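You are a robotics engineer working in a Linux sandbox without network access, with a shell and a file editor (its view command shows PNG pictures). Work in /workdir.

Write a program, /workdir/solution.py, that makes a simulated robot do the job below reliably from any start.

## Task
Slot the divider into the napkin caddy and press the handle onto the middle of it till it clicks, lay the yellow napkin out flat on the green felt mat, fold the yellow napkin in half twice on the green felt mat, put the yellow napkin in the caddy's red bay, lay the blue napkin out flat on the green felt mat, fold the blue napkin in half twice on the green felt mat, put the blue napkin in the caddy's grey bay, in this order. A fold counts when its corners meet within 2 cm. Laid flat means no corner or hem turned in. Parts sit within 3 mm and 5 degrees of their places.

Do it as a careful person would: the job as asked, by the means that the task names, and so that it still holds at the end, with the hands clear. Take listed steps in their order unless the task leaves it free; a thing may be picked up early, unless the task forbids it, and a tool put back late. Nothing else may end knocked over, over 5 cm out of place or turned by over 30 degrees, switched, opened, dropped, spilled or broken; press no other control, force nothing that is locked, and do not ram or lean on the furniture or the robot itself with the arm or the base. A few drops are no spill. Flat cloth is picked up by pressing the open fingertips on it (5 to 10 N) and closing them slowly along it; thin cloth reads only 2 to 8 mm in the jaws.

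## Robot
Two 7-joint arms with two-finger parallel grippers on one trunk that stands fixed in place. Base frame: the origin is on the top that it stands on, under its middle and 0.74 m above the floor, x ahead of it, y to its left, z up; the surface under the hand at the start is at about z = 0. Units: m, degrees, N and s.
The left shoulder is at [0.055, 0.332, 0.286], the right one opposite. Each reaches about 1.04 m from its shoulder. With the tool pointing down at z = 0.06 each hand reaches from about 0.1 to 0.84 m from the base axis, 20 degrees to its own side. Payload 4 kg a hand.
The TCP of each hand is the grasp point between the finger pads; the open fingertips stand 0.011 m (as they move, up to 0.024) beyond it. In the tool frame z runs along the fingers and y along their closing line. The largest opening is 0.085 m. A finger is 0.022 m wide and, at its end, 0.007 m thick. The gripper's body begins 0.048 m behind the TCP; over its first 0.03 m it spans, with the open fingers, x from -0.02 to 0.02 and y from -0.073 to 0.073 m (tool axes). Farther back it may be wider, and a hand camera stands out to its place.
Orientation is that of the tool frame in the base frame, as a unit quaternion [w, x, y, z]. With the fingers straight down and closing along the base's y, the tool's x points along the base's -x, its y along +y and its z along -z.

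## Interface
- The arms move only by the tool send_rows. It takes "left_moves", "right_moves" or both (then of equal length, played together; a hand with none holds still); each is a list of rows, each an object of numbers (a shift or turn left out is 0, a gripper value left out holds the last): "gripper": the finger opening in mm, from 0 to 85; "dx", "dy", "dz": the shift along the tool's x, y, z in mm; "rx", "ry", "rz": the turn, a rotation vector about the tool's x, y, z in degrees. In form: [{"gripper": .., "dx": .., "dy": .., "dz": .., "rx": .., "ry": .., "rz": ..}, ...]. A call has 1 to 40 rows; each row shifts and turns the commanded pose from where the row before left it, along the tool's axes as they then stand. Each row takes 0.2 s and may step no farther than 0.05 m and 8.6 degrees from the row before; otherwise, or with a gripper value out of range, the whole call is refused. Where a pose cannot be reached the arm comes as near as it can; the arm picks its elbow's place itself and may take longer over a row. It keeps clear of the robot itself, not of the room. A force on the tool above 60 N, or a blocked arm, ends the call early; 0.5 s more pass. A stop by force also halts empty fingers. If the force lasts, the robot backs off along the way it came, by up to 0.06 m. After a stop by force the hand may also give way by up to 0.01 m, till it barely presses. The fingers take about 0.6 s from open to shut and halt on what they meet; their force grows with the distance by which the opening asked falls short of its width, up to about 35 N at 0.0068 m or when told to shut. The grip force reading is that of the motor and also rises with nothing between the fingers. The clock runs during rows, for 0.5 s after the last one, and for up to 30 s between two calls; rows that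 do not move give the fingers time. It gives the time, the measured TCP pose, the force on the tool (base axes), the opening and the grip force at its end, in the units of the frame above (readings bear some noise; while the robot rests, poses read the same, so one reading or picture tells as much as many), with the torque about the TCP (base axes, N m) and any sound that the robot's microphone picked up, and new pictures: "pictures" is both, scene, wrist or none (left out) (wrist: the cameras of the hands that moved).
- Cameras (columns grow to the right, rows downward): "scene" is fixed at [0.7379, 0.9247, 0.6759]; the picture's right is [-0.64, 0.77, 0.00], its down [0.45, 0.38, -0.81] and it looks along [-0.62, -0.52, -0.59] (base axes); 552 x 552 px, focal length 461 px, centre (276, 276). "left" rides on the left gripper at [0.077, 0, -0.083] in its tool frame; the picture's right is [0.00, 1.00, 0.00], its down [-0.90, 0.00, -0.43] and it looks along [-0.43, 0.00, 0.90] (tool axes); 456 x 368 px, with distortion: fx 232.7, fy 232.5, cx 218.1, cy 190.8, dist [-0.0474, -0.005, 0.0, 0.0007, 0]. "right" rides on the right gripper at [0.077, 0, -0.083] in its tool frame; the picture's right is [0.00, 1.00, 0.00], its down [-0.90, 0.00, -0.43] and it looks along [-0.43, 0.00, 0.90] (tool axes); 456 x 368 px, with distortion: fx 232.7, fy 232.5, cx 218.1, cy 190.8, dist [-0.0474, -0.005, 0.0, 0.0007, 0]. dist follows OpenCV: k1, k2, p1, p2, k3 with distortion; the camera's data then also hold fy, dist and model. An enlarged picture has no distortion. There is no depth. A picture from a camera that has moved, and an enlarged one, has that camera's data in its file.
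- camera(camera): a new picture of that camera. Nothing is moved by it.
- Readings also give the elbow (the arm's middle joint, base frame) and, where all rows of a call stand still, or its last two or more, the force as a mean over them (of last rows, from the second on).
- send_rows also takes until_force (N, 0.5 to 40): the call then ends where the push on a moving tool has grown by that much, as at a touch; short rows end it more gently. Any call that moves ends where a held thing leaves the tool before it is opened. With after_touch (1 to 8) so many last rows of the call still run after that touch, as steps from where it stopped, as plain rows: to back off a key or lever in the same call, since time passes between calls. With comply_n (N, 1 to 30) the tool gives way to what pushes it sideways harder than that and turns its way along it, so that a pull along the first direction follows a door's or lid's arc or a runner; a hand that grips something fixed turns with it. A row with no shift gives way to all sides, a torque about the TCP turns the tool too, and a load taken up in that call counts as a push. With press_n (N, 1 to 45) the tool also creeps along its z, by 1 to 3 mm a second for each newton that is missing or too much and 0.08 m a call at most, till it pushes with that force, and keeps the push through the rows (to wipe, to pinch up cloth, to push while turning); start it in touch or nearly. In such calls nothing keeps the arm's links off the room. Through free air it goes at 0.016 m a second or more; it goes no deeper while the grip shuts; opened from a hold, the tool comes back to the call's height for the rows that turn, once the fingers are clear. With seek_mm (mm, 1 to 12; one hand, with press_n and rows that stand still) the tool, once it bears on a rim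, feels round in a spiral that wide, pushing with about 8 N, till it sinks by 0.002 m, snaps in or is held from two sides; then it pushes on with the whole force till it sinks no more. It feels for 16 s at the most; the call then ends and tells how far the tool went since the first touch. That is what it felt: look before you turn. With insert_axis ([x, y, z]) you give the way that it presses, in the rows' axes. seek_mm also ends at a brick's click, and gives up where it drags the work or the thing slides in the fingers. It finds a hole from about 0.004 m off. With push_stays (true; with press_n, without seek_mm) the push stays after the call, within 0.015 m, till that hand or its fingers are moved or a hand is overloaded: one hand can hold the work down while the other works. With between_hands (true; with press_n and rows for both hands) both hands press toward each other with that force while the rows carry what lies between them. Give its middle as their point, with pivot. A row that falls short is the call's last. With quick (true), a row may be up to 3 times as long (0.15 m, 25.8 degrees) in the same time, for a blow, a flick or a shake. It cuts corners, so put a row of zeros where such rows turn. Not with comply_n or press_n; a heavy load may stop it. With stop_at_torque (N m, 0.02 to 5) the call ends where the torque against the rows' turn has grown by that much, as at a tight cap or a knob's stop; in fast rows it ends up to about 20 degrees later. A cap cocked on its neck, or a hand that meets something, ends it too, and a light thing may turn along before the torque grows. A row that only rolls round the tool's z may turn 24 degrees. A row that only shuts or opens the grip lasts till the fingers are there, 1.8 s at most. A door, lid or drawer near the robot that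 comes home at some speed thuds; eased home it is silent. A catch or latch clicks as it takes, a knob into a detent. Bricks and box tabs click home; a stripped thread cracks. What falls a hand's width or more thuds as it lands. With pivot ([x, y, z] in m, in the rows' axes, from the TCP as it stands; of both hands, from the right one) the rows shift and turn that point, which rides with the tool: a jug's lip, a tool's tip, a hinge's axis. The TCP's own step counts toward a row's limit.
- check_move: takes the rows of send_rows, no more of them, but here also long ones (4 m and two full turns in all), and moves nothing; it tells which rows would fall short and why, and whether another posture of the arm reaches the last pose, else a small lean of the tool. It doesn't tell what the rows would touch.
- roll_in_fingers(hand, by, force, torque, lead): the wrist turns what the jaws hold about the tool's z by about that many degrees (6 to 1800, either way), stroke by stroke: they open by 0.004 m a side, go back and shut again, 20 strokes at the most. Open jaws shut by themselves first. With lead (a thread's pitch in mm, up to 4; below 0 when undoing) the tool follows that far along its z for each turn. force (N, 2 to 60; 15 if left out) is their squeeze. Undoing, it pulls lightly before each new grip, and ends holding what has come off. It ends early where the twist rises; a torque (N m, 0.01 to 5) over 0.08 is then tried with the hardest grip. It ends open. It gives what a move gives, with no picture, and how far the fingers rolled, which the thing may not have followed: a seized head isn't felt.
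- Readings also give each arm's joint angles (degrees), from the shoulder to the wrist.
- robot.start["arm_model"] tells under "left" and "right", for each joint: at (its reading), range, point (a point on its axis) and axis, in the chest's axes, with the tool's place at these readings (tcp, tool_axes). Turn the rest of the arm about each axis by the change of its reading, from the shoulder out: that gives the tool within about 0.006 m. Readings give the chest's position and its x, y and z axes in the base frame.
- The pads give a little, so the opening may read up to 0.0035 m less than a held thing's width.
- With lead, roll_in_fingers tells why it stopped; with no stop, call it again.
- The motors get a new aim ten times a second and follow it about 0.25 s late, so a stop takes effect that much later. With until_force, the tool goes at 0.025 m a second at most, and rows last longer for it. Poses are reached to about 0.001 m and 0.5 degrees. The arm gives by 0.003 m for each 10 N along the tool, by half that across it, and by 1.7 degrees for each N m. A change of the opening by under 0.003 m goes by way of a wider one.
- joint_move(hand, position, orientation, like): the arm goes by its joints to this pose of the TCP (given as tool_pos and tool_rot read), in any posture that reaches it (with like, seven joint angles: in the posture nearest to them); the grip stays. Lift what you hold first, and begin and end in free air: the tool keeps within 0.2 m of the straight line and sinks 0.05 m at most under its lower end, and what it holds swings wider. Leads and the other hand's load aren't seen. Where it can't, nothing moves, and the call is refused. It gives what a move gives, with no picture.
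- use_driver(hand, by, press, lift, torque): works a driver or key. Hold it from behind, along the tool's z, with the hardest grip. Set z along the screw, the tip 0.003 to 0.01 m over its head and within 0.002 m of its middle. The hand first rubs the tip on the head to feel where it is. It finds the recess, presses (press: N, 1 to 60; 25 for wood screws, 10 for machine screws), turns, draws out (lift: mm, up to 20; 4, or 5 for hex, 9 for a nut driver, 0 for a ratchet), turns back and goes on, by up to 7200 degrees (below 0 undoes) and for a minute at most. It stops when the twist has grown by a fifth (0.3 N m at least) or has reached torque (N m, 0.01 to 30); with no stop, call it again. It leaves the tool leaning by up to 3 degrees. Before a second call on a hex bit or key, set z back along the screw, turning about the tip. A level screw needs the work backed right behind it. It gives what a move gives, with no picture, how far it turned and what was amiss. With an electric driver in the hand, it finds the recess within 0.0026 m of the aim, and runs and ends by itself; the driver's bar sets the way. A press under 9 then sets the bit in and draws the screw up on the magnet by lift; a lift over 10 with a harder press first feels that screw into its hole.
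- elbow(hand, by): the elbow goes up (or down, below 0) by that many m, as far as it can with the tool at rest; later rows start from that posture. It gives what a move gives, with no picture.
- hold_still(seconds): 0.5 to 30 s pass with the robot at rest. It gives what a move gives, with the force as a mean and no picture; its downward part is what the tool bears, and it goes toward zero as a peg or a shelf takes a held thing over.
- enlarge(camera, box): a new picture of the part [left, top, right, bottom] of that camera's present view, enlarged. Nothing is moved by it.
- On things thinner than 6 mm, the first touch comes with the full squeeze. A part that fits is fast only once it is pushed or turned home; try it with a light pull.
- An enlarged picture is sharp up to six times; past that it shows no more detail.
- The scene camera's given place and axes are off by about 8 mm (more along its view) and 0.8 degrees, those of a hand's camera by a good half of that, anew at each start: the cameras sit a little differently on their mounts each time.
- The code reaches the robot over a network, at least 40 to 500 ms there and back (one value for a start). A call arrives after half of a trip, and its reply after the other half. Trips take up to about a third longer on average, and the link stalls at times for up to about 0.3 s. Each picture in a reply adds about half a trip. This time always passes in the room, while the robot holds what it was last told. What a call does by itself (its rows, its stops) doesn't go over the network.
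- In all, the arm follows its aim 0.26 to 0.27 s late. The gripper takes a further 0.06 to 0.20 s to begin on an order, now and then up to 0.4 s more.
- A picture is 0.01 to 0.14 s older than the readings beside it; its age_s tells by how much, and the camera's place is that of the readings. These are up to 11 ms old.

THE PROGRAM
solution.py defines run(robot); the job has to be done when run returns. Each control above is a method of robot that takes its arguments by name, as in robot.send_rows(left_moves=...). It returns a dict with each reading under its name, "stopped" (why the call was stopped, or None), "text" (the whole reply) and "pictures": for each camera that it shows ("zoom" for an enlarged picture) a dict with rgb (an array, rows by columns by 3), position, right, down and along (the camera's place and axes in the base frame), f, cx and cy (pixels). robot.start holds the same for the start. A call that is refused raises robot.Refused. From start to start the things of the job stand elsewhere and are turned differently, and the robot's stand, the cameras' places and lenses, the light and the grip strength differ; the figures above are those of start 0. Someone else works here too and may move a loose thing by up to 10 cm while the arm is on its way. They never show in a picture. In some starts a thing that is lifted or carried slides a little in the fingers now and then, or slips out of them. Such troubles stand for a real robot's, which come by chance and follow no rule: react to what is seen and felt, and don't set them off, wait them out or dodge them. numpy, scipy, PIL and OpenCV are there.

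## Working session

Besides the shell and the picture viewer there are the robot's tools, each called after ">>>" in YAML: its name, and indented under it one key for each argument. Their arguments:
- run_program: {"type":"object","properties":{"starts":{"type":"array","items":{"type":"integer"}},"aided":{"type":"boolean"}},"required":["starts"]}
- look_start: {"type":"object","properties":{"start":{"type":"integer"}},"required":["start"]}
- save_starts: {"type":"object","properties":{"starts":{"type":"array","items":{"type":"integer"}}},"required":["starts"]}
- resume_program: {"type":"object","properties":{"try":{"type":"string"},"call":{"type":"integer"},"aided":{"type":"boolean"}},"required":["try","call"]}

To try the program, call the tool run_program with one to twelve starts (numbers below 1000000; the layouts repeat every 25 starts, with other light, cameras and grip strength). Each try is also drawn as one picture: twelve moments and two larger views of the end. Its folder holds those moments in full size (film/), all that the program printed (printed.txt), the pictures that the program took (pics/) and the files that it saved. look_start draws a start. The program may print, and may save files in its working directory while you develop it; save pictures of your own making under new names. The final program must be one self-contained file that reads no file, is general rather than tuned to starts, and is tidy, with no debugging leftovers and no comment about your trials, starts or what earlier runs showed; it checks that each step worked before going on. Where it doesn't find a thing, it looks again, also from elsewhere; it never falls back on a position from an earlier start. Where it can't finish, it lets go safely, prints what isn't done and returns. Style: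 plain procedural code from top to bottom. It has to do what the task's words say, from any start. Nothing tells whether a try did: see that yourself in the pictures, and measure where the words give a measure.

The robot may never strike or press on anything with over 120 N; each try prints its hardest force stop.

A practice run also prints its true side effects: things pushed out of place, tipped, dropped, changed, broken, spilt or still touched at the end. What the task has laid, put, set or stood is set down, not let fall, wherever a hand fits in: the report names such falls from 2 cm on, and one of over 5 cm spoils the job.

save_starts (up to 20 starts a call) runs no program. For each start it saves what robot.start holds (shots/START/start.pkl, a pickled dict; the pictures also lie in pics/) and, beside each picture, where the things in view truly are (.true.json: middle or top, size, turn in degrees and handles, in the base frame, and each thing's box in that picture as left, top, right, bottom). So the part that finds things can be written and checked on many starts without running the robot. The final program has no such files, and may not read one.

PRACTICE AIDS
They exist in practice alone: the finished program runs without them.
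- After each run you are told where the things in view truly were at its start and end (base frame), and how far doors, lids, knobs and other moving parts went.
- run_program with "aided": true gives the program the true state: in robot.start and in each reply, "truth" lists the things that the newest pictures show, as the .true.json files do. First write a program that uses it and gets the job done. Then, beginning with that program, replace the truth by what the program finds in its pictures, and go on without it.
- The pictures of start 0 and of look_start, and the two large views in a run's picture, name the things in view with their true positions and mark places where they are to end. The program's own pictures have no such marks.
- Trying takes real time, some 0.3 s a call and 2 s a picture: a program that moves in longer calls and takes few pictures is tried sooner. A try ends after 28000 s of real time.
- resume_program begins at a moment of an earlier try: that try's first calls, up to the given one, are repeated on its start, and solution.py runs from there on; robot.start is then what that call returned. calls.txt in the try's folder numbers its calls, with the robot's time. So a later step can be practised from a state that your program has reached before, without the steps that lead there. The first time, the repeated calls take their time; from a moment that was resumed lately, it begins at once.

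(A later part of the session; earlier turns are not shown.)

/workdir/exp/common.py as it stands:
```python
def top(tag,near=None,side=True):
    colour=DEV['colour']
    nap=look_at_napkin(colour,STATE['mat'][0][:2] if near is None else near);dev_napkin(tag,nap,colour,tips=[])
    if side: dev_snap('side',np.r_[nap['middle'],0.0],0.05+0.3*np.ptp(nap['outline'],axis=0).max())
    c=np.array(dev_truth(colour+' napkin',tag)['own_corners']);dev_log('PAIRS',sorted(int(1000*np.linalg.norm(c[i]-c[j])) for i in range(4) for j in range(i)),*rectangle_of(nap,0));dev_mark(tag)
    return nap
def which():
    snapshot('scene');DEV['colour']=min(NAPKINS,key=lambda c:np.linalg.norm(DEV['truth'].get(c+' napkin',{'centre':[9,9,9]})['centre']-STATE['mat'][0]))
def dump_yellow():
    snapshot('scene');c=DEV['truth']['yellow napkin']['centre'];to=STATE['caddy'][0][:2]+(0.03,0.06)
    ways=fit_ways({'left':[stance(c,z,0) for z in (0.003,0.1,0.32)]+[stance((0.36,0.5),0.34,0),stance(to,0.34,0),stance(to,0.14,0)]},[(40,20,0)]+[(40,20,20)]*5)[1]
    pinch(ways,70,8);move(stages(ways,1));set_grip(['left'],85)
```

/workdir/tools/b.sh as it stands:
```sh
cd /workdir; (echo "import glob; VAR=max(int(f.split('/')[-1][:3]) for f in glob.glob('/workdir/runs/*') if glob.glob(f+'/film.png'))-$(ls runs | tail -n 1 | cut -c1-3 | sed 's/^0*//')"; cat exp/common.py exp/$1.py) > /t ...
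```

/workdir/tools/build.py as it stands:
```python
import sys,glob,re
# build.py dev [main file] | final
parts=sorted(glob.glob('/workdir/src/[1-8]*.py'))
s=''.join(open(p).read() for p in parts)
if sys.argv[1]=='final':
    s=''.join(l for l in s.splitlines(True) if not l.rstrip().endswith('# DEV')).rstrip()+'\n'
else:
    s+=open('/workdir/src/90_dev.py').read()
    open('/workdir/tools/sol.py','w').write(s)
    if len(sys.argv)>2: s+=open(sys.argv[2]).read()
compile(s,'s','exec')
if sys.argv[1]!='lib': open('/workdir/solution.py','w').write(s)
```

```bash
cd /workdir && cat src/10_core.py
```

```text
"""Assemble the napkin caddy, then spread, fold and stow the yellow and the blue napkin.

Lengths are in m and angles in degrees, in the robot's base frame. A hand's "stance" is
[x, y, z, yaw, lean_x, lean_y]: the place of its shut fingertips, the heading of its camera side,
and how far the fingers lean from straight down toward x and y. A "pose" is (TCP, rotation matrix).
"""
import cv2
import numpy as np
from scipy import ndimage
from scipy.optimize import least_squares
from scipy.spatial.transform import Rotation

HANDS = ("left", "right")
CAMERAS = ("left", "right", "scene")
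OTHER = {"left": "right", "right": "left"}
UPPER_ARM, FOREARM, WRIST_TO_TCP, TCP_TO_TIP = 0.4208, 0.3143, 0.3095, 0.024
GIVE = np.array([0.00015, 0.00015, 0.0003])
CAMERA_AT = np.array([0.077, 0.0, -0.083])
CAMERA_AXES = np.array([[0, 1, 0], [-0.903, 0, -0.4296], [-0.4296, 0, 0.903]])
REST = {"left": np.array([0.2, 0.72, 0.22, 0, 0, 0]), "right": np.array([0.35, -0.1, 0.22, 60, 0, 0])}
# Balls that cover a hand: x, y, z in the tool frame, and radius.
HAND_BALLS = np.array([
    [0, 0, 0.005, 0.022], [0, 0.02, -0.02, 0.026], [0, -0.02, -0.02, 0.026],
    [0, 0.042, -0.057, 0.028], [0, -0.042, -0.057, 0.028], [0, 0, -0.11, 0.046], [-0.032, 0, -0.09, 0.03],
    [0.079, 0, -0.089, 0.027], [0.06, 0.025, -0.14, 0.029], [0.06, -0.025, -0.14, 0.029],
    [0, 0, -0.16, 0.043], [0, 0, -0.21, 0.043], [0, 0, -0.26, 0.048], [0, 0, -0.31, 0.058]])
UP = np.array([0.0, 0.0, 1.0])
MAT_TOP = 0.003

# The robot, its last reply, the poses it was last told, and what has been measured so far.
STATE = {}


class Setback(Exception):
    """A step did not work out; the caller looks again or gives up."""


# ---------------------------------------------------------------- geometry

def unit(vector):
    return np.asarray(vector, float) / max(np.linalg.norm(vector), 1e-12)


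def heading(vector):
    return float(np.degrees(np.arctan2(vector[1], vector[0])))


def toward(angle):
    return np.array([np.cos(np.radians(angle)), np.sin(np.radians(angle))])


def wrap(angle, period=360):
    return (angle + period / 2) % period - period / 2


def turn(axes, angles):
    return Rotation.from_euler(axes, angles, degrees=True).as_matrix()


def joined(pose, inner):
    """The pose that is given as inner in the axes of pose."""
    return pose[0] + pose[1] @ inner[0], pose[1] @ inner[1]


def inverse(pose):
    return -pose[1].T @ pose[0], pose[1].T


def stance(xy, z, yaw, lean=(0, 0)):
    return np.array([xy[0], xy[1], z, yaw, lean[0], lean[1]], float)


def at_height(s, z):
    return np.r_[s[:2], z, s[3:]]


def pose_of(stances):
    s = np.asarray(stances, float)
    zero = np.zeros(s.shape[:-1])
    lean = Rotation.from_rotvec(np.stack([s[..., 5], -s[..., 4], zero], -1), degrees=True)
    yaw = Rotation.from_rotvec(np.stack([zero, zero, s[..., 3]], -1), degrees=True)
    rot = (lean * yaw).as_matrix() * [1, -1, -1]
    return s[..., :3] - TCP_TO_TIP * rot[..., 2], rot


def stance_of(pose):
    pos, rot = pose
    lean = unit(rot[:2, 2]) * np.degrees(np.arccos(np.clip(-rot[2, 2], -1, 1)))
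    upright = Rotation.from_rotvec([-lean[1], lean[0], 0], degrees=True).as_matrix() @ rot
    return np.r_[pos + TCP_TO_TIP * rot[:, 2], heading(upright[:, 0]), lean]


def drawn_back(s, by):
    """A stance shifted back along the fingers."""
    return np.r_[s[:3] - by * pose_of(s)[1][:, 2], s[3:]]


# ---------------------------------------------------------------- model of the arms

def solve_arm(hand, pos, rot):
    """Elbow-up joint angles (without the third joint), elbows and wrists for arrays of poses."""
    shoulder = STATE["shoulder"][hand]
    wrist = pos - WRIST_TO_TCP * rot[:, :, 2]
    w = wrist - shoulder
    azimuth = np.arctan2(w[:, 1], w[:, 0])
    bend = np.arccos(np.clip(((w ** 2).sum(1) - UPPER_ARM ** 2 - FOREARM ** 2) / (2 * UPPER_ARM * FOREARM), -1, 1))
    pitch = (np.arctan2(np.hypot(w[:, 0], w[:, 1]), w[:, 2])
             - np.arctan2(FOREARM * np.sin(bend), UPPER_ARM + FOREARM * np.cos(bend)))
    elbow = shoulder + UPPER_ARM * np.c_[np.sin(pitch) * np.cos(azimuth), np.sin(pitch) * np.sin(azimuth), np.cos(pitch)]
    m = Rotation.from_euler("ZY", np.c_[azimuth, pitch + bend]).inv().as_matrix() @ rot * [-1, -1, 1]
    joints = np.c_[azimuth, pitch, bend, np.arctan2(m[:, 1, 2], m[:, 0, 2]),
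                   np.arccos(np.clip(m[:, 2, 2], -1, 1)), np.arctan2(m[:, 2, 1], -m[:, 2, 0])]
    return np.degrees(joints), elbow, wrist


def poses_of_joints(hand, joints):
    upper = turn("ZY", joints[:, :2])
    fore = turn("ZY", np.c_[joints[:, 0], joints[:, 1] + joints[:, 2]])
    rot = fore @ turn("ZYZ", joints[:, 3:]) * [-1, -1, 1]
    reach = UPPER_ARM * upper[:, :, 2] + FOREARM * fore[:, :, 2] + WRIST_TO_TCP * rot[:, :, 2]
    return STATE["shoulder"][hand] + reach, rot


def joints_at(hand, pose):
    return solve_arm(hand, pose[0][None], pose[1][None])[0][0]


def distance_to(points, boxes):
    return np.min([np.ones(points.shape[:-1])] + [np.linalg.norm(np.maximum(np.abs((points - middle) @ axes) - half, 0), axis=-1)
                                                  for middle, axes, half in boxes], 0)


def clearance(points):
    """How far points are from the caddy and what stands in it."""
    return distance_to(points, STATE["obstacles"])


def arm_body(hand, pos, rot):
    """For arrays of poses: the balls that cover the arm (centres, radii), its ease, and its joint angles.

    Ease is the least margin to a joint's end, the robot's columns, the table and the caddy:
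    below 0 a pose is out of the question, from 1 on it is comfortable.
    """
    pos, rot = np.reshape(pos, (-1, 3)), np.reshape(rot, (-1, 3, 3))
    q, elbow, wrist = solve_arm(hand, pos, rot)
    shoulder = STATE["shoulder"][hand]
    grip = pos[:, None] + np.einsum("nij,kj->nki", rot, HAND_BALLS[:, :3])
    links = [wrist + (elbow - wrist) * k for k in (0.2, 0.4, 0.6, 0.8, 1)]
    links += [elbow + (shoulder - elbow) * k for k in (0.2, 0.4, 0.6, 0.8)]
    centres = np.concatenate([grip, np.stack(links, 1)], 1)
    radii = np.r_[HAND_BALLS[:, 3], 0.05, 0.05, 0.05, 0.058, 0.068, 0.058, 0.055, 0.055, 0.06]
    outer, size = centres[:, :-5], radii[:-5]
    posts = [(s[:2], low, high, r) for s in STATE["shoulder"].values() for low, high, r in ((0, 0.3, 0.047), (0.27, 0.3, 0.066))]
    posts += [((0, 0), 0, 0.09, 0.05), ((-0.01, 0), 0, 2, 0.035)]
    gap, wide = np.full(len(pos), 1.0), size + 0.008 * (np.arange(len(size)) < 5)
    for xy, low, high, radius in posts:
        beyond = outer[..., 2] - np.clip(outer[..., 2], low, high)
        gap = np.minimum(gap, (np.hypot(np.linalg.norm(outer[..., :2] - xy, axis=2), beyond) - wide - radius).min(1))
    over_table = np.linalg.norm(np.maximum(outer[..., ::2] - (STATE["front"], 0), 0), axis=-1)
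    room = (np.minimum(over_table, clearance(outer)) - size)[:, 3:].min(1)
    ease = np.min([(q[:, 1] - 2) / 5, (143 - q[:, 2]) / 6, (q[:, 2] - 18) / 20, (135 - abs(q[:, 3])) / 40, (q[:, 4] - 5) / 14,
                   (113 - q[:, 4]) / 10, (168 - abs(q[:, 5])) / 25, (165 - abs(q[:, 0])) / 10,
                   (np.linalg.norm((wrist - shoulder)[:, :2], axis=1) - 0.14) / 0.06,
                   (gap - 0.014) / 0.016, (room - 0.002) / 0.01], 0)
    return centres, radii, ease, q


def gap_between(body, other):
    return (np.linalg.norm(body[0][:, :, None] - other[0][:, None], axis=3) - body[1][:, None] - other[1]).min((1, 2))


def ease_of(tracks):
    """The least ease along tracks of poses that are played together; a hand without a track holds still."""
    bodies = {hand: arm_body(hand, *tracks.get(hand, STATE["aim"][hand])) for hand in HANDS}
    if any(np.abs(np.diff(bodies[hand][3], axis=0)).max(initial=0) > 90 for hand in tracks):
        return -1.0
    margins = [bodies[hand][2] for hand in tracks] + [(gap_between(*bodies.values()) - 0.008) / 0.025]
    # A track may begin in a tight spot as long as it gets no tighter.
    return min(m.min() if m[0] > 0.1 or len(m) == 1 else m.min() - m[0] + 0.1 for m in margins)


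# ---------------------------------------------------------------- moving

def measured(hand):
    w, x, y, z = STATE["reply"][hand + "_tool_rot"]
    return np.array(STATE["reply"][hand + "_tool_pos"]), Rotation.from_quat([x, y, z, w]).as_matrix()


def opening(hand):
    return STATE["reply"][hand + "_grip_width"]


def force_on(hand):
    return np.array(STATE["reply"].get(hand + "_mean force", STATE["reply"][hand + "_contact_force"]))


def present(hand, near_yaw=0.0):
    s = stance_of(STATE["aim"][hand])
    s[3] = near_yaw + wrap(s[3] - near_yaw)
    return s


def send(rows, **options):
    """Send rows ({hand: list}). After a stop or a press, the hands' aims are where they have got to."""
    STATE["reply"] = STATE["robot"].send_rows(**{hand + "_moves": rows[hand] for hand in rows}, **options)
    STATE["heard"] += str(STATE["reply"].get("heard", ""))
    STATE["grip"].update({hand: row["gripper"] for hand in rows for row in rows[hand] if "gripper" in row})
    if STATE["reply"]["stopped"] or "press_n" in options:
        for hand in rows:
            pos, rot = measured(hand)
            STATE["aim"][hand] = pos - rot @ (GIVE * (STATE["reply"][hand + "_contact_force"] @ rot)), rot
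    return STATE["reply"]["stopped"]


def set_grip(hands, mm, wait=1):
    send({hand: [{"gripper": float(mm)}] + [{"dz": 0.0}] * wait for hand in hands})


def pause(hands, count=3):
    send({hand: [{"dz": 0.0}] * count for hand in hands})


def play(tracks, step=0.04, grip=None, settle=2, **options):
    """Follow finely sampled tracks of poses, easing in and out. Gives True if a touch ended the move.

    grip is an opening in mm, or a first and a last one.
    """
    cost = np.max([np.maximum(np.linalg.norm(np.diff(pos, axis=0), axis=1) / step,
                              Rotation.from_matrix(rot[:-1].transpose(0, 2, 1) @ rot[1:]).magnitude() / np.radians(7.5))
                   for pos, rot in tracks.values()], 0)
    progress = np.r_[0, np.cumsum(cost + 1e-9)]
    ramp = [0.25, 0.6] if step > 0.006 else []
    speeds = np.array(ramp + [1.0] * int(max(1, np.ceil(progress[-1] - 2 * sum(ramp)))) + ramp[::-1])
    marks = np.interp(np.cumsum(speeds) / speeds.sum() * progress[-1], progress, np.arange(len(progress)))
    rows = {}
    for hand, (pos, rot) in tracks.items():
        p, r = STATE["aim"][hand]
        rows[hand] = []
        for mark in marks:
            i = min(int(mark), len(pos) - 2)
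            p_next = pos[i] + (mark - i) * (pos[i + 1] - pos[i])
            r_next = rot[i] @ (Rotation.from_matrix(rot[i].T @ rot[i + 1]) ** (mark - i)).as_matrix()
            change = np.r_[r.T @ (p_next - p) * 1000, Rotation.from_matrix(r.T @ r_next).as_rotvec(degrees=True)]
            rows[hand].append(dict(zip(("dx", "dy", "dz", "rx", "ry", "rz"), change.tolist())))
            if grip is not None:
                rows[hand][-1]["gripper"] = round(float(np.interp(mark, (0, len(pos) - 1), np.resize(grip, 2))), 1)
            p, r = p_next, r_next
        rows[hand] += [{"dz": 0.0}] * settle
    for first in range(0, len(marks) + settle, 40):
        stopped = send({hand: rows[hand][first:first + 40] for hand in rows}, **options)
        if stopped and "until_force" in options and "as much as was asked" in stopped:
            return True
        if stopped and "left the tool" in stopped and all(STATE["grip"][hand] > 0 for hand in tracks):
            # Cloth that only lay against the open fingers has come away from them.
            done = sum(np.linalg.norm(pos[:-1] - STATE["aim"][hand][0], axis=1) for hand, (pos, _) in tracks.items()).argmin()
            return play({hand: (pos[done:], rot[done:]) for hand, (pos, rot) in tracks.items()}, step, None, settle, **options)
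        if stopped:
            raise Setback(stopped)
    for hand, (pos, rot) in tracks.items():
        if np.linalg.norm(measured(hand)[0] - pos[-1]) > (0.012 if settle else 0.025):
            STATE["aim"].update({moved: measured(moved) for moved in tracks})
            raise Setback(f"the {hand} hand fell short of its aim")
        p, r = measured(hand)
        trust = 0.3 if settle else 0.0
        STATE["aim"][hand] = pos[-1] + trust * (p - pos[-1]), rot[-1] @ (Rotation.from_matrix(rot[-1].T @ r) ** trust).as_matrix()
    return False


def track_through(stances, samples=12):
    stances = np.array(stances)
    marks = np.linspace(0, len(stances) - 1, samples * (len(stances) - 1) + 1)
    return pose_of(np.stack([np.interp(marks, np.arange(len(stances)), column) for column in stances.T], 1))


def move(ways, **options):
    """Go in straight lines through stances ({hand: list}), both hands in step."""
    tracks = {hand: track_through([present(hand, way[0][3]), *way]) for hand, way in ways.items()}
    if ease_of(tracks) < -0.25:
        raise Setback("no clear way for the arms")
    return play(tracks, **options)


def shift(hands, offset, **options):
    return move({hand: [present(hand) + np.r_[offset, 0, 0, 0]] for hand in hands}, **options)


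def travel(goals, **options):
    """Bring hands to stances through free air, by the joints, on a way that keeps the arms apart."""
    now = {hand: joints_at(hand, STATE["aim"][hand]) for hand in goals}
    end = {hand: joints_at(hand, pose_of(goals[hand])) for hand in goals}
    floor = {hand: min(present(hand)[2], goals[hand][2], 0.11) - 0.012 for hand in goals}
    routes = {}
    for hand in goals:
        a, b, rest = now[hand], end[hand], joints_at(hand, pose_of(REST[hand]))
        a_high, b_high = (joints_at(hand, pose_of(at_height(s, max(s[2], 0.17)))) for s in (present(hand), goals[hand]))
        routes[hand] = []
        for way in ([a, b], [a, a_high, b_high, b], [a, rest, rest, b]):
            for timing in ((0, 1), (0, 0.55), (0.45, 1)):
                marks = np.interp(np.linspace(0, 1, 97), timing, (0, len(way) - 1))
                track = poses_of_joints(hand, np.stack([np.interp(marks, range(len(way)), j) for j in np.array(way).T], 1))
                tips = track[0] + TCP_TO_TIP * track[1][:, :, 2]
                if tips[:, 2].min() > floor[hand] and clearance(tips).min() > min(0.025, *(0.7 * clearance(tips[[0, -1]]))):
                    routes[hand].append(track)
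    best, best_ease = None, 0.0
    for choice in sorted(np.ndindex(*[len(r) for r in routes.values()]), key=sum):
        tracks = {hand: routes[hand][i] for hand, i in zip(routes, choice)}
        ease = min(ease_of(tracks), 0.6)
        if ease > best_ease + (0.1 if best else 0):
            best, best_ease = tracks, ease
        if best_ease >= 0.5:
            break
    if best is None:
        raise Setback("no clear way for the arms")
    play(best, **options)
    for hand in goals:
        if np.linalg.norm(STATE["reply"][hand + "_elbow"] - solve_arm(hand, *best[hand])[1][-1]) > 0.11:
            STATE["reply"] = STATE["robot"].elbow(hand=hand, by=0.15)


def easiest(hand, stances, costs, other=None):
    """The stance that is cheapest and comfortable, with the other hand where it is or at the given stance."""
    body = arm_body(hand, *pose_of(stances))
    other_pose = STATE["aim"][OTHER[hand]] if other is None else pose_of(other)
    ease = np.minimum(body[2], (gap_between(body, arm_body(OTHER[hand], *other_pose)) - 0.008) / 0.025)
    way = np.abs(body[3] - joints_at(hand, STATE["aim"][hand])).max(1)
    total = np.where(ease > 0.1, np.array(costs) + 2 * np.maximum(1 - ease, 0) + way / 300, np.inf)
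    if not np.isfinite(total.min()):
        raise Setback(f"out of the {hand} hand's reach")
    return np.array(stances[int(total.argmin())])


def variants(wanted, slack):
    """Stances near a wanted one, with their departures from it and what these cost.

    slack tells how many degrees matter little: of twist, of lean about the closing line, and of lean along it.
    """
    steps = [np.linspace(-2, 2, count) if amount else [0] for amount, count in zip(slack, (5, 11, 7))]
    units = np.array(np.meshgrid(*steps)).reshape(3, -1).T
    away = units * slack
    yaw = wanted[3] + away[:, 0]
    lean = wanted[4:] + away[:, 1:2] * toward(yaw).T + away[:, 2:] * toward(yaw + 90).T
    stances = np.c_[np.tile(wanted[:3], (len(away), 1)), yaw, lean]
    if wanted[2] <= MAT_TOP:
        # On the table it is the fingertips' lower edge, not their middle, that has to be at the place.
        across = pose_of(stances)[1][:, :, 0]
        stances[:, :3] += 0.009 * np.clip(across[:, 2:] / 0.17, -1, 1) * across
    return stances, away, (units ** 2).sum(1)


def cheapest_chain(stages, extra):
    """One variant from each stage, so that their costs and the changes between them add up to the least."""
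    total, pointers = stages[0]["cost"] + extra[0], []
    for stage, more in zip(stages[1:], extra[1:]):
        through = total[:, None] + stage["change"]
        pointers.append(through.argmin(0))
        total = through.min(0) + stage["cost"] + more
    chain = [int(total.argmin())]
    for pointer in pointers[::-1]:
        chain.insert(0, int(pointer[chain[0]]))
    return chain, total.min()


def fit_ways(wanted, slacks, flips=(0, 180)):
    """Twist and lean the wanted stances ({hand: list}) till the arms can pass through them in step.

    A flip turns a hand about its fingers for the whole way; a hand without stances is at rest.
    Gives the cost and the ways, or (inf, None).
    """
    def strain(ease):
        return 3 * np.clip(1 - ease, 0, 1) ** 2 + 30 * np.maximum(0.2 - ease, 0)

    def stages_of(hand, flip):
        stages = []
        for s, slack in zip(wanted[hand], slacks):
            stances, away, cost = variants(s + [0, 0, 0, flip, 0, 0], slack)
            centres, radii, ease, joints = arm_body(hand, *pose_of(stances))
            for body in resting:
                ease = np.minimum(ease, (gap_between((centres, radii), body) - 0.008) / 0.025)
            keep = ease >= min(0, ease.max())
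            stage = {"stances": stances[keep], "away": away[keep], "joints": joints[keep], "body": (centres[keep], radii),
                     "cost": (cost + strain(ease))[keep]}
            if stages:
                stage["change"] = (((stages[-1]["away"][:, None] - stage["away"]) / 25) ** 2).sum(2) + (
                    np.abs(stages[-1]["joints"][:, None] - stage["joints"]).max(2) / 70) ** 4
            stages.append(stage)
        return stages

    resting = [arm_body(hand, *pose_of(REST[hand])) for hand in HANDS if hand not in wanted]
    options = {hand: [stages_of(hand, flip) for flip in flips] for hand in wanted}
    best = np.inf, None
    for choice in np.ndindex(*[len(flips)] * len(wanted)):
        stages = {hand: options[hand][i] for hand, i in zip(wanted, choice)}
        chains = {hand: cheapest_chain(stages[hand], [0] * len(slacks)) for hand in wanted}
        if sum(cost for _, cost in chains.values()) > best[0]:
            continue
        for hand, weight in zip(HANDS * 3, (0.03, 0.1, 0.3, 1, 1, 1)) if len(wanted) == 2 else ():
            others = [(stage["body"][0][i:i + 1], stage["body"][1]) for stage, i in zip(stages[OTHER[hand]], chains[OTHER[hand]][0])]
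            chains[hand] = cheapest_chain(stages[hand], [weight * strain((gap_between(stage["body"], other) - 0.008) / 0.025)
                                                         for stage, other in zip(stages[hand], others)])
        ways = {hand: [stage["stances"][i] for stage, i in zip(stages[hand], chains[hand][0])] for hand in wanted}
        cost = sum(cost for _, cost in chains.values())
        bodies = [arm_body(hand, *track_through(way, 6)) for hand, way in ways.items()]
        if cost < best[0] and min(body[2].min() for body in bodies) > -0.1 and gap_between(*bodies, *resting).min() > 0.008:
            best = cost, ways
    return best
```

```bash
cd /workdir && cat src/50_cloth.py src/60_spread.py
```

```text
# ---------------------------------------------------------------- seeing a napkin

CELL = 0.001
SIDE = 0.275
NAPKINS = ("yellow", "blue")


def beyond_mat(points):
    """How far points lie beyond the mat's edge; below 0 they are on it."""
    middle, axes = STATE["mat"]
    return (np.abs((np.asarray(points)[..., :2] - middle[:2]) @ axes[:2, :2]) - MAT_HALF[:2]).max(-1)


def hull_mask(view, points, grid):
    """Which cells of a level grid lie behind the convex body round these points, as seen by a camera."""
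    return sample(dict(view, free=outline_mask(view, points)), grid)[1]


def napkin_in(view, colour, middle, half=0.3, z=MAT_TOP + 0.002, within=None):
    """The napkin as seen from above: picture, mask and outline (anticlockwise, a point each mm), or None.

    It is sought between the points given as within, or else outside the caddy.
    """
    grid = level_grid(middle, half, z, CELL)
    rgb, seen = sample(view, grid)
    caddy = np.concatenate([corners_of(box[:2], box[2] + 0.003) for box in STATE["obstacles"]])
    seen &= ~hull_mask(view, caddy, grid) if within is None else hull_mask(view, within, grid)
    smooth = cv2.GaussianBlur(rgb, (0, 0), 0.8)
    dyed = opened(coloured(smooth, colour) & seen, 1)
    body = largest(opened(closed(dyed, 5), 3))
    if body.sum() < 2500:
        return None
    near = cv2.dilate(body.astype(np.uint8), disc(8)) > 0
    mask = closed(dyed & near, 5)
    felt = opened(coloured(smooth, "felt") & seen, 2)
    if felt.sum() > 500:
        on_mat = beyond_mat(grid) < -0.004
        light = on_mat & near & seen & (smooth[..., 0] > 1.7 * np.median(smooth[felt][:, 0])) & closed(mask, 12)
        mask = (mask & ~on_mat) | closed((dyed & near) | light, 2)
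    mask = ndimage.binary_fill_holes(largest(opened(mask, 1)))
    contour = max(cv2.findContours(mask.astype(np.uint8), cv2.RETR_EXTERNAL, cv2.CHAIN_APPROX_NONE)[0], key=len)[::-1, 0]
    line = ndimage.gaussian_filter1d(grid[contour[:, 1], contour[:, 0], :2], 1.2, axis=0, mode="wrap")
    length = np.r_[0, np.cumsum(np.linalg.norm(np.diff(line, axis=0), axis=1))]
    outline = np.stack([np.interp(np.arange(0, length[-1], CELL), length, c) for c in line.T], 1)
    tint = np.subtract(*chroma(smooth))
    hidden = cv2.erode(seen.astype(np.uint8), disc(3), borderValue=0) == 0
    others = opened(coloured(smooth, NAPKINS[colour == "yellow"]) | coloured(smooth, "teal"), 3) & seen
    return {"rgb": rgb, "mask": mask, "origin": grid[0, 0, :2], "outline": outline, "middle": grid[mask][:, :2].mean(0),
            "area": mask.sum() * CELL ** 2, "hidden": hidden, "whole": (mask & hidden).sum() < 12, "eye": view["pos"],
            "paleness": 1 - tint / np.median(tint[mask]), "others": grid[others][::20, :2]}


def cell_of(napkin, xy):
    return np.clip(np.round((np.asarray(xy) - napkin["origin"]) / CELL).astype(int), 0, len(napkin["mask"]) - 1)


def value_at(napkin, name, xy):
    cell = cell_of(napkin, xy)
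    return napkin[name][cell[..., 1], cell[..., 0]]


def inward_at(napkin, point):
    """The way from a point of the outline into the cloth."""
    cloth = napkin["origin"] + 2 * CELL * np.argwhere(napkin["mask"][::2, ::2])[:, ::-1]
    return unit(cloth[np.linalg.norm(cloth - point, axis=1) < 0.04].mean(0) - point)


def tips_of(napkin):
    """The outline's convex points, each with its chance of being one of the napkin's own corners.

    The stripes keep farther from a corner than from any other point of the hem.
    """
    line = napkin["outline"]

    def bend(span):
        ahead, behind = np.roll(line, -span, 0) - line, line - np.roll(line, span, 0)
        return wrap(np.degrees(np.arctan2(ahead[:, 1], ahead[:, 0]) - np.arctan2(behind[:, 1], behind[:, 0])))

    inner = cv2.erode(napkin["mask"].astype(np.uint8), disc(4)) > 0
    stripes = napkin["origin"] + CELL * np.argwhere(inner & (napkin["paleness"] > 0.3))[:, ::-1]
    sharp = bend(6) + bend(16)
    tips = []
    for i in np.flatnonzero((sharp == ndimage.maximum_filter1d(sharp, 21, mode="wrap")) & (sharp > 55)):
        sides = [unit(line[(i + 24 * way) % len(line)] - line[(i + 4 * way) % len(line)]) for way in (1, -1)]
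        angle = np.degrees(np.arccos(np.clip(sides[0] @ sides[1], -1, 1)))
        plain = np.linalg.norm(stripes - line[i], axis=1).min(initial=0.04)
        chance = np.interp(plain, (0.018, 0.027), (0.15, 0.65)) * np.interp(sharp[i], (70, 140), (0.15, 1))
        inward = inward_at(napkin, line[i])
        if not value_at(napkin, "hidden", line[i]):
            tips.append({"at": line[i], "index": i, "inward": inward, "angle": angle, "score": chance,
                         "grasp": line[i] + np.interp(angle, (50, 80), (0.031, 0.025)) * inward})
    return tips


def look_at_napkin(colour, near=None):
    """Look down on the napkin with the hand that is better placed; search for it if it is not near the given point."""
    middle, yaw, looks = STATE["mat"][0][:2], 0, 0
    for lookout in middle + np.array([[0, -0.2], [0, -0.2], [0.05, 0], [0.05, -0.4], [-0.15, -0.3], [0.05, 0.1], [0.05, 0]]):
        if near is None:
            travel(REST, grip=85)
            napkin = napkin_in(snapshot("scene"), colour, middle - (0.1, 0.15), 0.38)
            near = lookout if napkin is None else napkin["middle"]
        hand = "left" if near[1] > 0.27 else "right"
        napkin = napkin_in(look_down(hand, near, 0.46 if hand == "left" else 0.38, yaw), colour, near)
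        if napkin is None:
            near = None
            continue
        low, high, looks = napkin["outline"].min(0) - 0.02, napkin["outline"].max(0) + 0.02, looks + 1
        if napkin["whole"] or looks > 1:
            box = [[x, y, 0] for x in (low[0], high[0]) for y in (low[1], high[1])]
            return napkin_in(close_up(hand, box), colour, (low + high) / 2) or napkin
        near, yaw = (low + high) / 2, 90 * (high - low)[::-1].argmax() * (-1 if hand == "left" else 1)
    raise Setback(f"the {colour} napkin is not in sight")


# ---------------------------------------------------------------- laying a napkin out flat

PINCH_MM = 44
LAYING_SLACK = [(18, 22, 22)] * 4 + [(18, 22, 18)] * 2


def stages(ways, first, last=None):
    return {hand: way[first:last] for hand, way in ways.items()}


def touch_down(ways, width, press):
    """Come down from the second stance of each way to the first, and press there; a hand without a way keeps aside."""
    travel({hand: ways[hand][1] if hand in ways else REST[hand] for hand in HANDS}, grip=width, settle=0)
    move({hand: [way[0] + np.r_[up * UP, 0, 0, 0] for up in (0.03, 0.003)] for hand, way in ways.items()}, step=0.02, settle=1)
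    for _ in range(5):
        send({hand: [{"dz": 0.0}] * 3 for hand in ways}, press_n=press)
        if all(STATE["reply"][hand + "_contact_force"][2] > 0.6 * press for hand in ways):
            return
    raise Setback("the fingertips felt no table")


def check_hold(hands):
    for hand in hands:
        if opening(hand) < 0.0006:
            raise Setback(f"the {hand} hand has no cloth")


def pinch(ways, width=PINCH_MM, press=6):
    """Press the open fingertips on the cloth and shut them along it."""
    touch_down(ways, width, press)
    rows = [{"gripper": float(mm)} for mm in np.linspace(width, 0, round(width / 12) + 1)[1:]] + [{"dz": 0.0}]
    send(dict.fromkeys(ways, rows), press_n=press)
    check_hold(ways)


def let_go(ways, width=28):
    """Open a little and leave the cloth by these ways."""
    set_grip(ways, width)
    move(ways, step=0.018, settle=0)


def flat_middle():
    """Where the flat napkin's middle belongs: on the mat, and with its corners clear of the left column."""
    mat, column = STATE["mat"][0], STATE["shoulder"]["left"]
    return np.array([max(mat[0] + 0.015, column[0] + 0.19), np.clip(column[1] + 0.058, mat[1] - 0.033, mat[1])])


def laying_stances(span, way, skew, yaws):
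    """Both hands' stances from holding the cloth up to leaving it, drawn along x (way: +1 or -1) over the mat."""
    mat, home = STATE["mat"][0], flat_middle()
    depth = np.interp(span, (0.25, 0.3), (0.25, 0.22))
    if way < 0:
        start, end, low = STATE["front"] + 0.032, max(home[0] - 0.105, mat[0] + 0.165 - depth), depth - 0.03
    else:
        start, end, low = home[0] - 0.095, STATE["front"] - 0.021, depth - 0.002
    y = home[1] - 0.005 - max(0, 0.122 - span / 2)
    path = ((start, depth + 0.04), (start, low), ((start + end) / 2, low / 2 + 0.015 * way), (end - way * 0.04, 0.03), (end, 0.012), (end + 0.005, 0.08))
    return {hand: [stance((x + max(0, sign * skew), y + sign * np.sqrt(span ** 2 - skew ** 2) / 2), z, yaws[hand]) for x, z in path]
            for hand, sign in (("left", 1), ("right", -1))}


def plan_pair(points, body, skew, tug):
    """The ways on which two hands pinch these points (left, right), lift the napkin and lay it down; skew sets the left ahead."""
    line, middle = points[0] - points[1], np.mean(points, 0)
    swing, span = wrap(90 - np.degrees(skew / 0.3) - heading(line)), np.linalg.norm(line) - 0.012
    if abs(swing) > 115:
        return np.inf, None
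    way = 1 if skew == 0 and (body - middle) @ toward(heading(line) - 90) < 0 else -1
    wanted = laying_stances(span, way, skew, dict.fromkeys(HANDS, heading(line) + swing))
    hang = (wanted["left"][0] + wanted["right"][0])[:2] / 2
    for hand, point, sign in zip(HANDS, points, (1, -1)):
        wanted[hand][:0] = [stance(point, MAT_TOP, heading(line))] + [
            stance(middle + k * (hang - middle) + sign * span / 2 * toward(heading(line) + k * swing), z, heading(line) + k * swing)
            for k, z in ((0, 0.09), (0.45, 0.24))]
    cost, ways = fit_ways(wanted, [(10, 18, 0), (12, 20, 10), (18, 22, 22)] + LAYING_SLACK)
    return cost + abs(swing) / 60, lambda: spread_by_pair(ways, way, skew, tug)


def spread_by_pair(ways, way, skew, tug):
    """Lift the napkin by two points, draw it taut (with a tug, to free a caught hem) and lay it down. Gives its middle and the way it trails."""
    pinch(ways)
    move(stages(ways, 1, 4), step=0.03)
    check_hold(HANDS)
    line = (present("left") - present("right"))[:3]
    slack = (0.3 if skew or tug else 0.245) - np.linalg.norm(line)
    if slack > 0.02 and abs(force_on("left")[1] - force_on("right")[1]) < 3:
        shift(["left"], slack * unit(line), step=0.0025, until_force=6 if tug else 2, settle=0)
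        span = np.linalg.norm((present("left") - present("right"))[:3]) - 0.008
        ways = fit_ways(laying_stances(span, way, skew, {hand: ways[hand][3][3] for hand in HANDS}), LAYING_SLACK, (0,))[1] or ways
    dev_snap("hang", np.r_[(ways["left"][-6] + ways["right"][-6])[:2] / 2, 0.16], 0.2)  # DEV
    check_hold(HANDS)
    move(stages(ways, -6, -1), step=0.025)
    check_hold(HANDS)
    let_go(stages(ways, -1))
    return (ways["left"][-2] + ways["right"][-2])[:2] / 2 - (0.11 * way, 0), np.array([-way, 0])


def plan_trail(hand, tip):
    """The way on which one hand lifts the napkin clear by a tip and trails it out."""
    grasp, mat, sign = stance(tip["grasp"], MAT_TOP, heading(tip["inward"])), STATE["mat"][0], 1 if hand == "left" else -1
    end = np.array([mat[0] / 2 + 0.19, mat[1] - 0.07 + sign * 0.2])
    twist = np.clip(wrap(-90 * sign - grasp[3]), -70, 70)
    wanted = [grasp, at_height(grasp, 0.12)] + [stance(end - (0, sign * back), z, grasp[3] + twist)
                                                for back, z in ((0.2, 0.36), (0.4, 0.36), (0.21, 0.17), (0.05, 0.025), (0, 0.012), (0, 0.08))]
    cost, ways = fit_ways({hand: wanted}, [(20, 20, 0), (25, 20, 20)] + [(40, 30, 30)] * 3 + [(40, 20, 20)] * 3)
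    return cost, lambda: trail(ways, end, np.array([0, -sign]))


def trail(ways, end, back):
    """Gives the napkin's middle and the way it trails."""
    pinch(ways)
    move(stages(ways, 1, 4), step=0.035, settle=3)
    check_hold(ways)
    move(stages(ways, 4, -1), step=0.03)
    check_hold(ways)
    let_go(stages(ways, -1))
    return end + 0.17 * back, back


def moves_for(napkin, tips, flaw):
    """The moves that may open the napkin further: their worth, the points they pinch, and their planners.

    Trailed by any tip, a heap ends in one of its own corners. Laid down by the far end and a point
    beside that corner, it shows a whole hem in one layer. Laid down by that hem, it lies open.
    If it lies open but for a flaw, the hem that is nearest to that is worth most.
    """
    line, body, moves = napkin["outline"], napkin["middle"], []

    def pair(worth, a, b, skew):
        tug = flaw is not None
        worth *= np.interp(np.linalg.norm((a + b) / 2 - flaw), (0.06, 0.2), (5, 1)) if tug else 1
        moves.append((worth, [a, b], [lambda: plan_pair([a, b], body, skew, tug), lambda: plan_pair([b, a], body, -skew, tug)]))

    for tip in tips:
        moves.append((0.2 * tip["score"], [tip["grasp"]], [lambda hand=hand, tip=tip: plan_trail(hand, tip) for hand in HANDS]))
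        far = max(tips, key=lambda other: np.linalg.norm(other["at"] - tip["at"]))
        axis = far["at"] - tip["at"]
        for side in (1, -1):
            beside = line[(tip["index"] + side * 75) % len(line)]
            aside = abs((beside - tip["at"]) @ toward(heading(axis) + 90))
            worth = tip["score"] * np.interp(np.linalg.norm(axis), (0.26, 0.31), (0, 1)) * np.interp(aside, (0.015, 0.06), (0.2, 0.35))
            worth *= napkin["area"] < 0.8 * SIDE ** 2
            pair(worth, beside + 0.016 * inward_at(napkin, beside) + 0.008 * unit(axis), far["grasp"], 0.06)
        for other in tips:
            hem, chord = np.roll(line, -tip["index"], 0)[:(other["index"] - tip["index"]) % len(line)], other["at"] - tip["at"]
            worth = np.interp(np.linalg.norm(chord), (0.205, 0.255, 0.283, 0.3), (0, 1, 1, 0))
            worth *= np.interp(np.abs((hem - tip["at"]) @ toward(heading(chord) + 90)).max(initial=0), (0.018, 0.04), (1, 0))
            worth *= np.interp([tip["angle"], other["angle"]], (52, 74, 115, 150), (0, 1, 1, 0.5)).prod()
            pair(1.3 * worth * np.sqrt(tip["score"] * other["score"]), tip["grasp"], other["grasp"], 0)
    return moves


def open_up(napkin, memory, flaw):
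    """Make the most promising move that is within reach."""
    tips = tips_of(napkin)
    if tips and memory["trailed"] is not None:
        max(tips, key=lambda tip: tip["at"] @ memory["trailed"])["score"] = 1.0

    def free(point):
        return (clearance(np.r_[point, 0]) > 0.035 and point[0] < STATE["front"] - 0.013
                and np.linalg.norm(napkin["others"] - point, axis=1).min(initial=1) > 0.033)

    def repeats(points):
        return sum(len(tried) == len(points) and np.abs(np.subtract(tried, points)).max() < 0.025 for tried in memory["tried"][-3:])

    moves = [(worth * 0.4 ** repeats(points), points, planners)
             for worth, points, planners in moves_for(napkin, tips, flaw) if worth > 0 and all(map(free, points))]
    for worth, points, planners in sorted(moves, key=lambda entry: -entry[0])[:14]:
        cost, act = min((planner() for planner in planners), key=lambda plan: plan[0])
        dev_log("choice", worth, points, cost)  # DEV
        if cost < 60:
            dev_napkin("pick", napkin, DEV["colour"], points, tips)  # DEV
            memory["tried"].append(points)
            near, trailed = act()
            memory.update(near=near, trailed=trailed, slides=0)
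            return
    raise Setback("no tip of the napkin is within reach")


def square_round_napkin(napkin):
    """The corners of the square that the napkin would fill if it lay flat, and how far and where the cloth falls short of it."""
    line = napkin["outline"][::4]

    def misses(x):
        beyond = np.abs((line - x[:2]) @ turn("z", 500 * x[2])[:2, :2]).max(1) - SIDE / 2
        return np.r_[beyond, np.repeat(np.maximum(beyond, 0), 3)]

    middle, _, angle = cv2.minAreaRect((line * 1000).astype(np.float32))
    x = least_squares(misses, np.r_[np.array(middle) / 1000, angle / 500], loss="soft_l1", f_scale=0.002).x
    square = x[:2] + SIDE / np.sqrt(2) * toward(500 * x[2] + np.arange(45, 360, 90)).T
    rim = np.linspace(square, np.roll(square, -1, 0), 20).reshape(-1, 2)
    gaps = np.linalg.norm(rim[:, None] - napkin["outline"], axis=2).min(1)
    bare = (gaps > 0.7 * gaps.max()) & (np.linalg.norm(rim - rim[gaps.argmax()], axis=1) < 0.08)
    return square, gaps.max(), rim[bare].mean(0)


def plan_slide(paths, yaws):
    stops = ((0, 0.06), (0, MAT_TOP), (1, MAT_TOP), (1, 0.06))
    return min((fit_ways({hand: [stance(path[i], z, yaw) for i, z in stops] for hand, path in paths.items()}, [(40, 20, 15)] * 4)
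                for yaw in yaws), key=lambda plan: plan[0])


def slide(plans, press, width=0):
    """Press the fingertips down and draw them along the table, by the cheapest of these plans."""
    cost, ways = min(plans, key=lambda plan: plan[0])
    dev_log("slide", cost, press)  # DEV
    if ways is None:
        raise Setback("that part of the napkin is out of reach")
    touch_down({hand: way[1::-1] for hand, way in ways.items()}, width, press)
    move({hand: [present(hand, way[1][3]) + way[2] - way[1]] for hand, way in ways.items()}, step=0.007, press_n=press, settle=0)
    move(stages(ways, 3), step=0.02, settle=0)


def stroke_out(napkin, bare):
    """Stroke a flap that lies turned in on top of the napkin out toward the place that it leaves bare."""
    crease = napkin["outline"][np.linalg.norm(napkin["outline"] - bare, axis=1).argmin()]
    out = -inward_at(napkin, crease)
    path = crease - (0.008 + 0.5 * np.linalg.norm(bare - crease)) * out, bare + 0.008 * out
    dev_napkin("stroke", napkin, DEV["colour"], path, [])  # DEV
    slide([plan_slide({hand: path}, [heading(out) + 90]) for hand in HANDS], 2.5)


def smooth(napkin, square):
    """Draw the napkin to or fro by two corners, spreading them: wrinkles come out, and what is tucked under rolls out behind."""
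    home = flat_middle()
    stops = {-1: home[0] - SIDE / 2 + 0.016, 1: STATE["front"] - 0.018}
    way = 1 if square[:, 0].mean() < (stops[1] + stops[-1]) / 2 else -1
    inner = cv2.erode(napkin["mask"].astype(np.uint8), cv2.getStructuringElement(cv2.MORPH_ELLIPSE, (37, 27)))
    inner = napkin["origin"] + CELL * np.argwhere(inner)[:, ::-1]
    inner = inner[inner[:, 0] < stops[1]]
    corners = [square[np.argmax(square @ (way, sign))] for sign in (1, -1)]
    starts = [inner[np.linalg.norm(inner - corner, axis=1).argmin()] for corner in corners]
    span = np.linalg.norm(starts[0] - starts[1])
    span += np.clip(0.6 * (SIDE - 0.023 - span), 0, 0.03)
    dev_napkin("slide", napkin, DEV["colour"], [*square, *starts], [])  # DEV
    side = home[1] - SIDE / 2 + 0.013
    slide([plan_slide({"left": (starts[0], (stops[way], side + span)), "right": (starts[1], (stops[way], side))}, (0, 90))], 3.5)


def flatten_once(napkin, memory):
    """Give the napkin's corners if it lies flat on the mat, or else make one move toward that."""
    square, gap, bare = square_round_napkin(napkin)
    share = napkin["area"] / SIDE ** 2
    dev_log("share", share, "gap", gap, "off", beyond_mat(square).max(), "whole", napkin["whole"])  # DEV
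    slides, on_mat = memory["slides"], beyond_mat(square).max() < 0.012
    if gap < 0.009 and share > 0.93 and on_mat and slides:
        dev_napkin("flat", napkin, DEV["colour"], square, [])  # DEV
        return square
    if gap > 0.075 or share < 0.62 or slides >= (5 if gap < 0.03 else 3) + (not on_mat):
        open_up(napkin, memory, bare if share > 0.85 else None)
        return None
    memory.update(slides=slides + 1, trailed=None, near=flat_middle() + (0.02, 0))
    if slides == 2 and 0.009 < gap < 0.045:
        stroke_out(napkin, bare)
    else:
        smooth(napkin, square)
    return None
```

```bash
cd /workdir && bash tools/b.sh r2
```

```text
01:32:14
```

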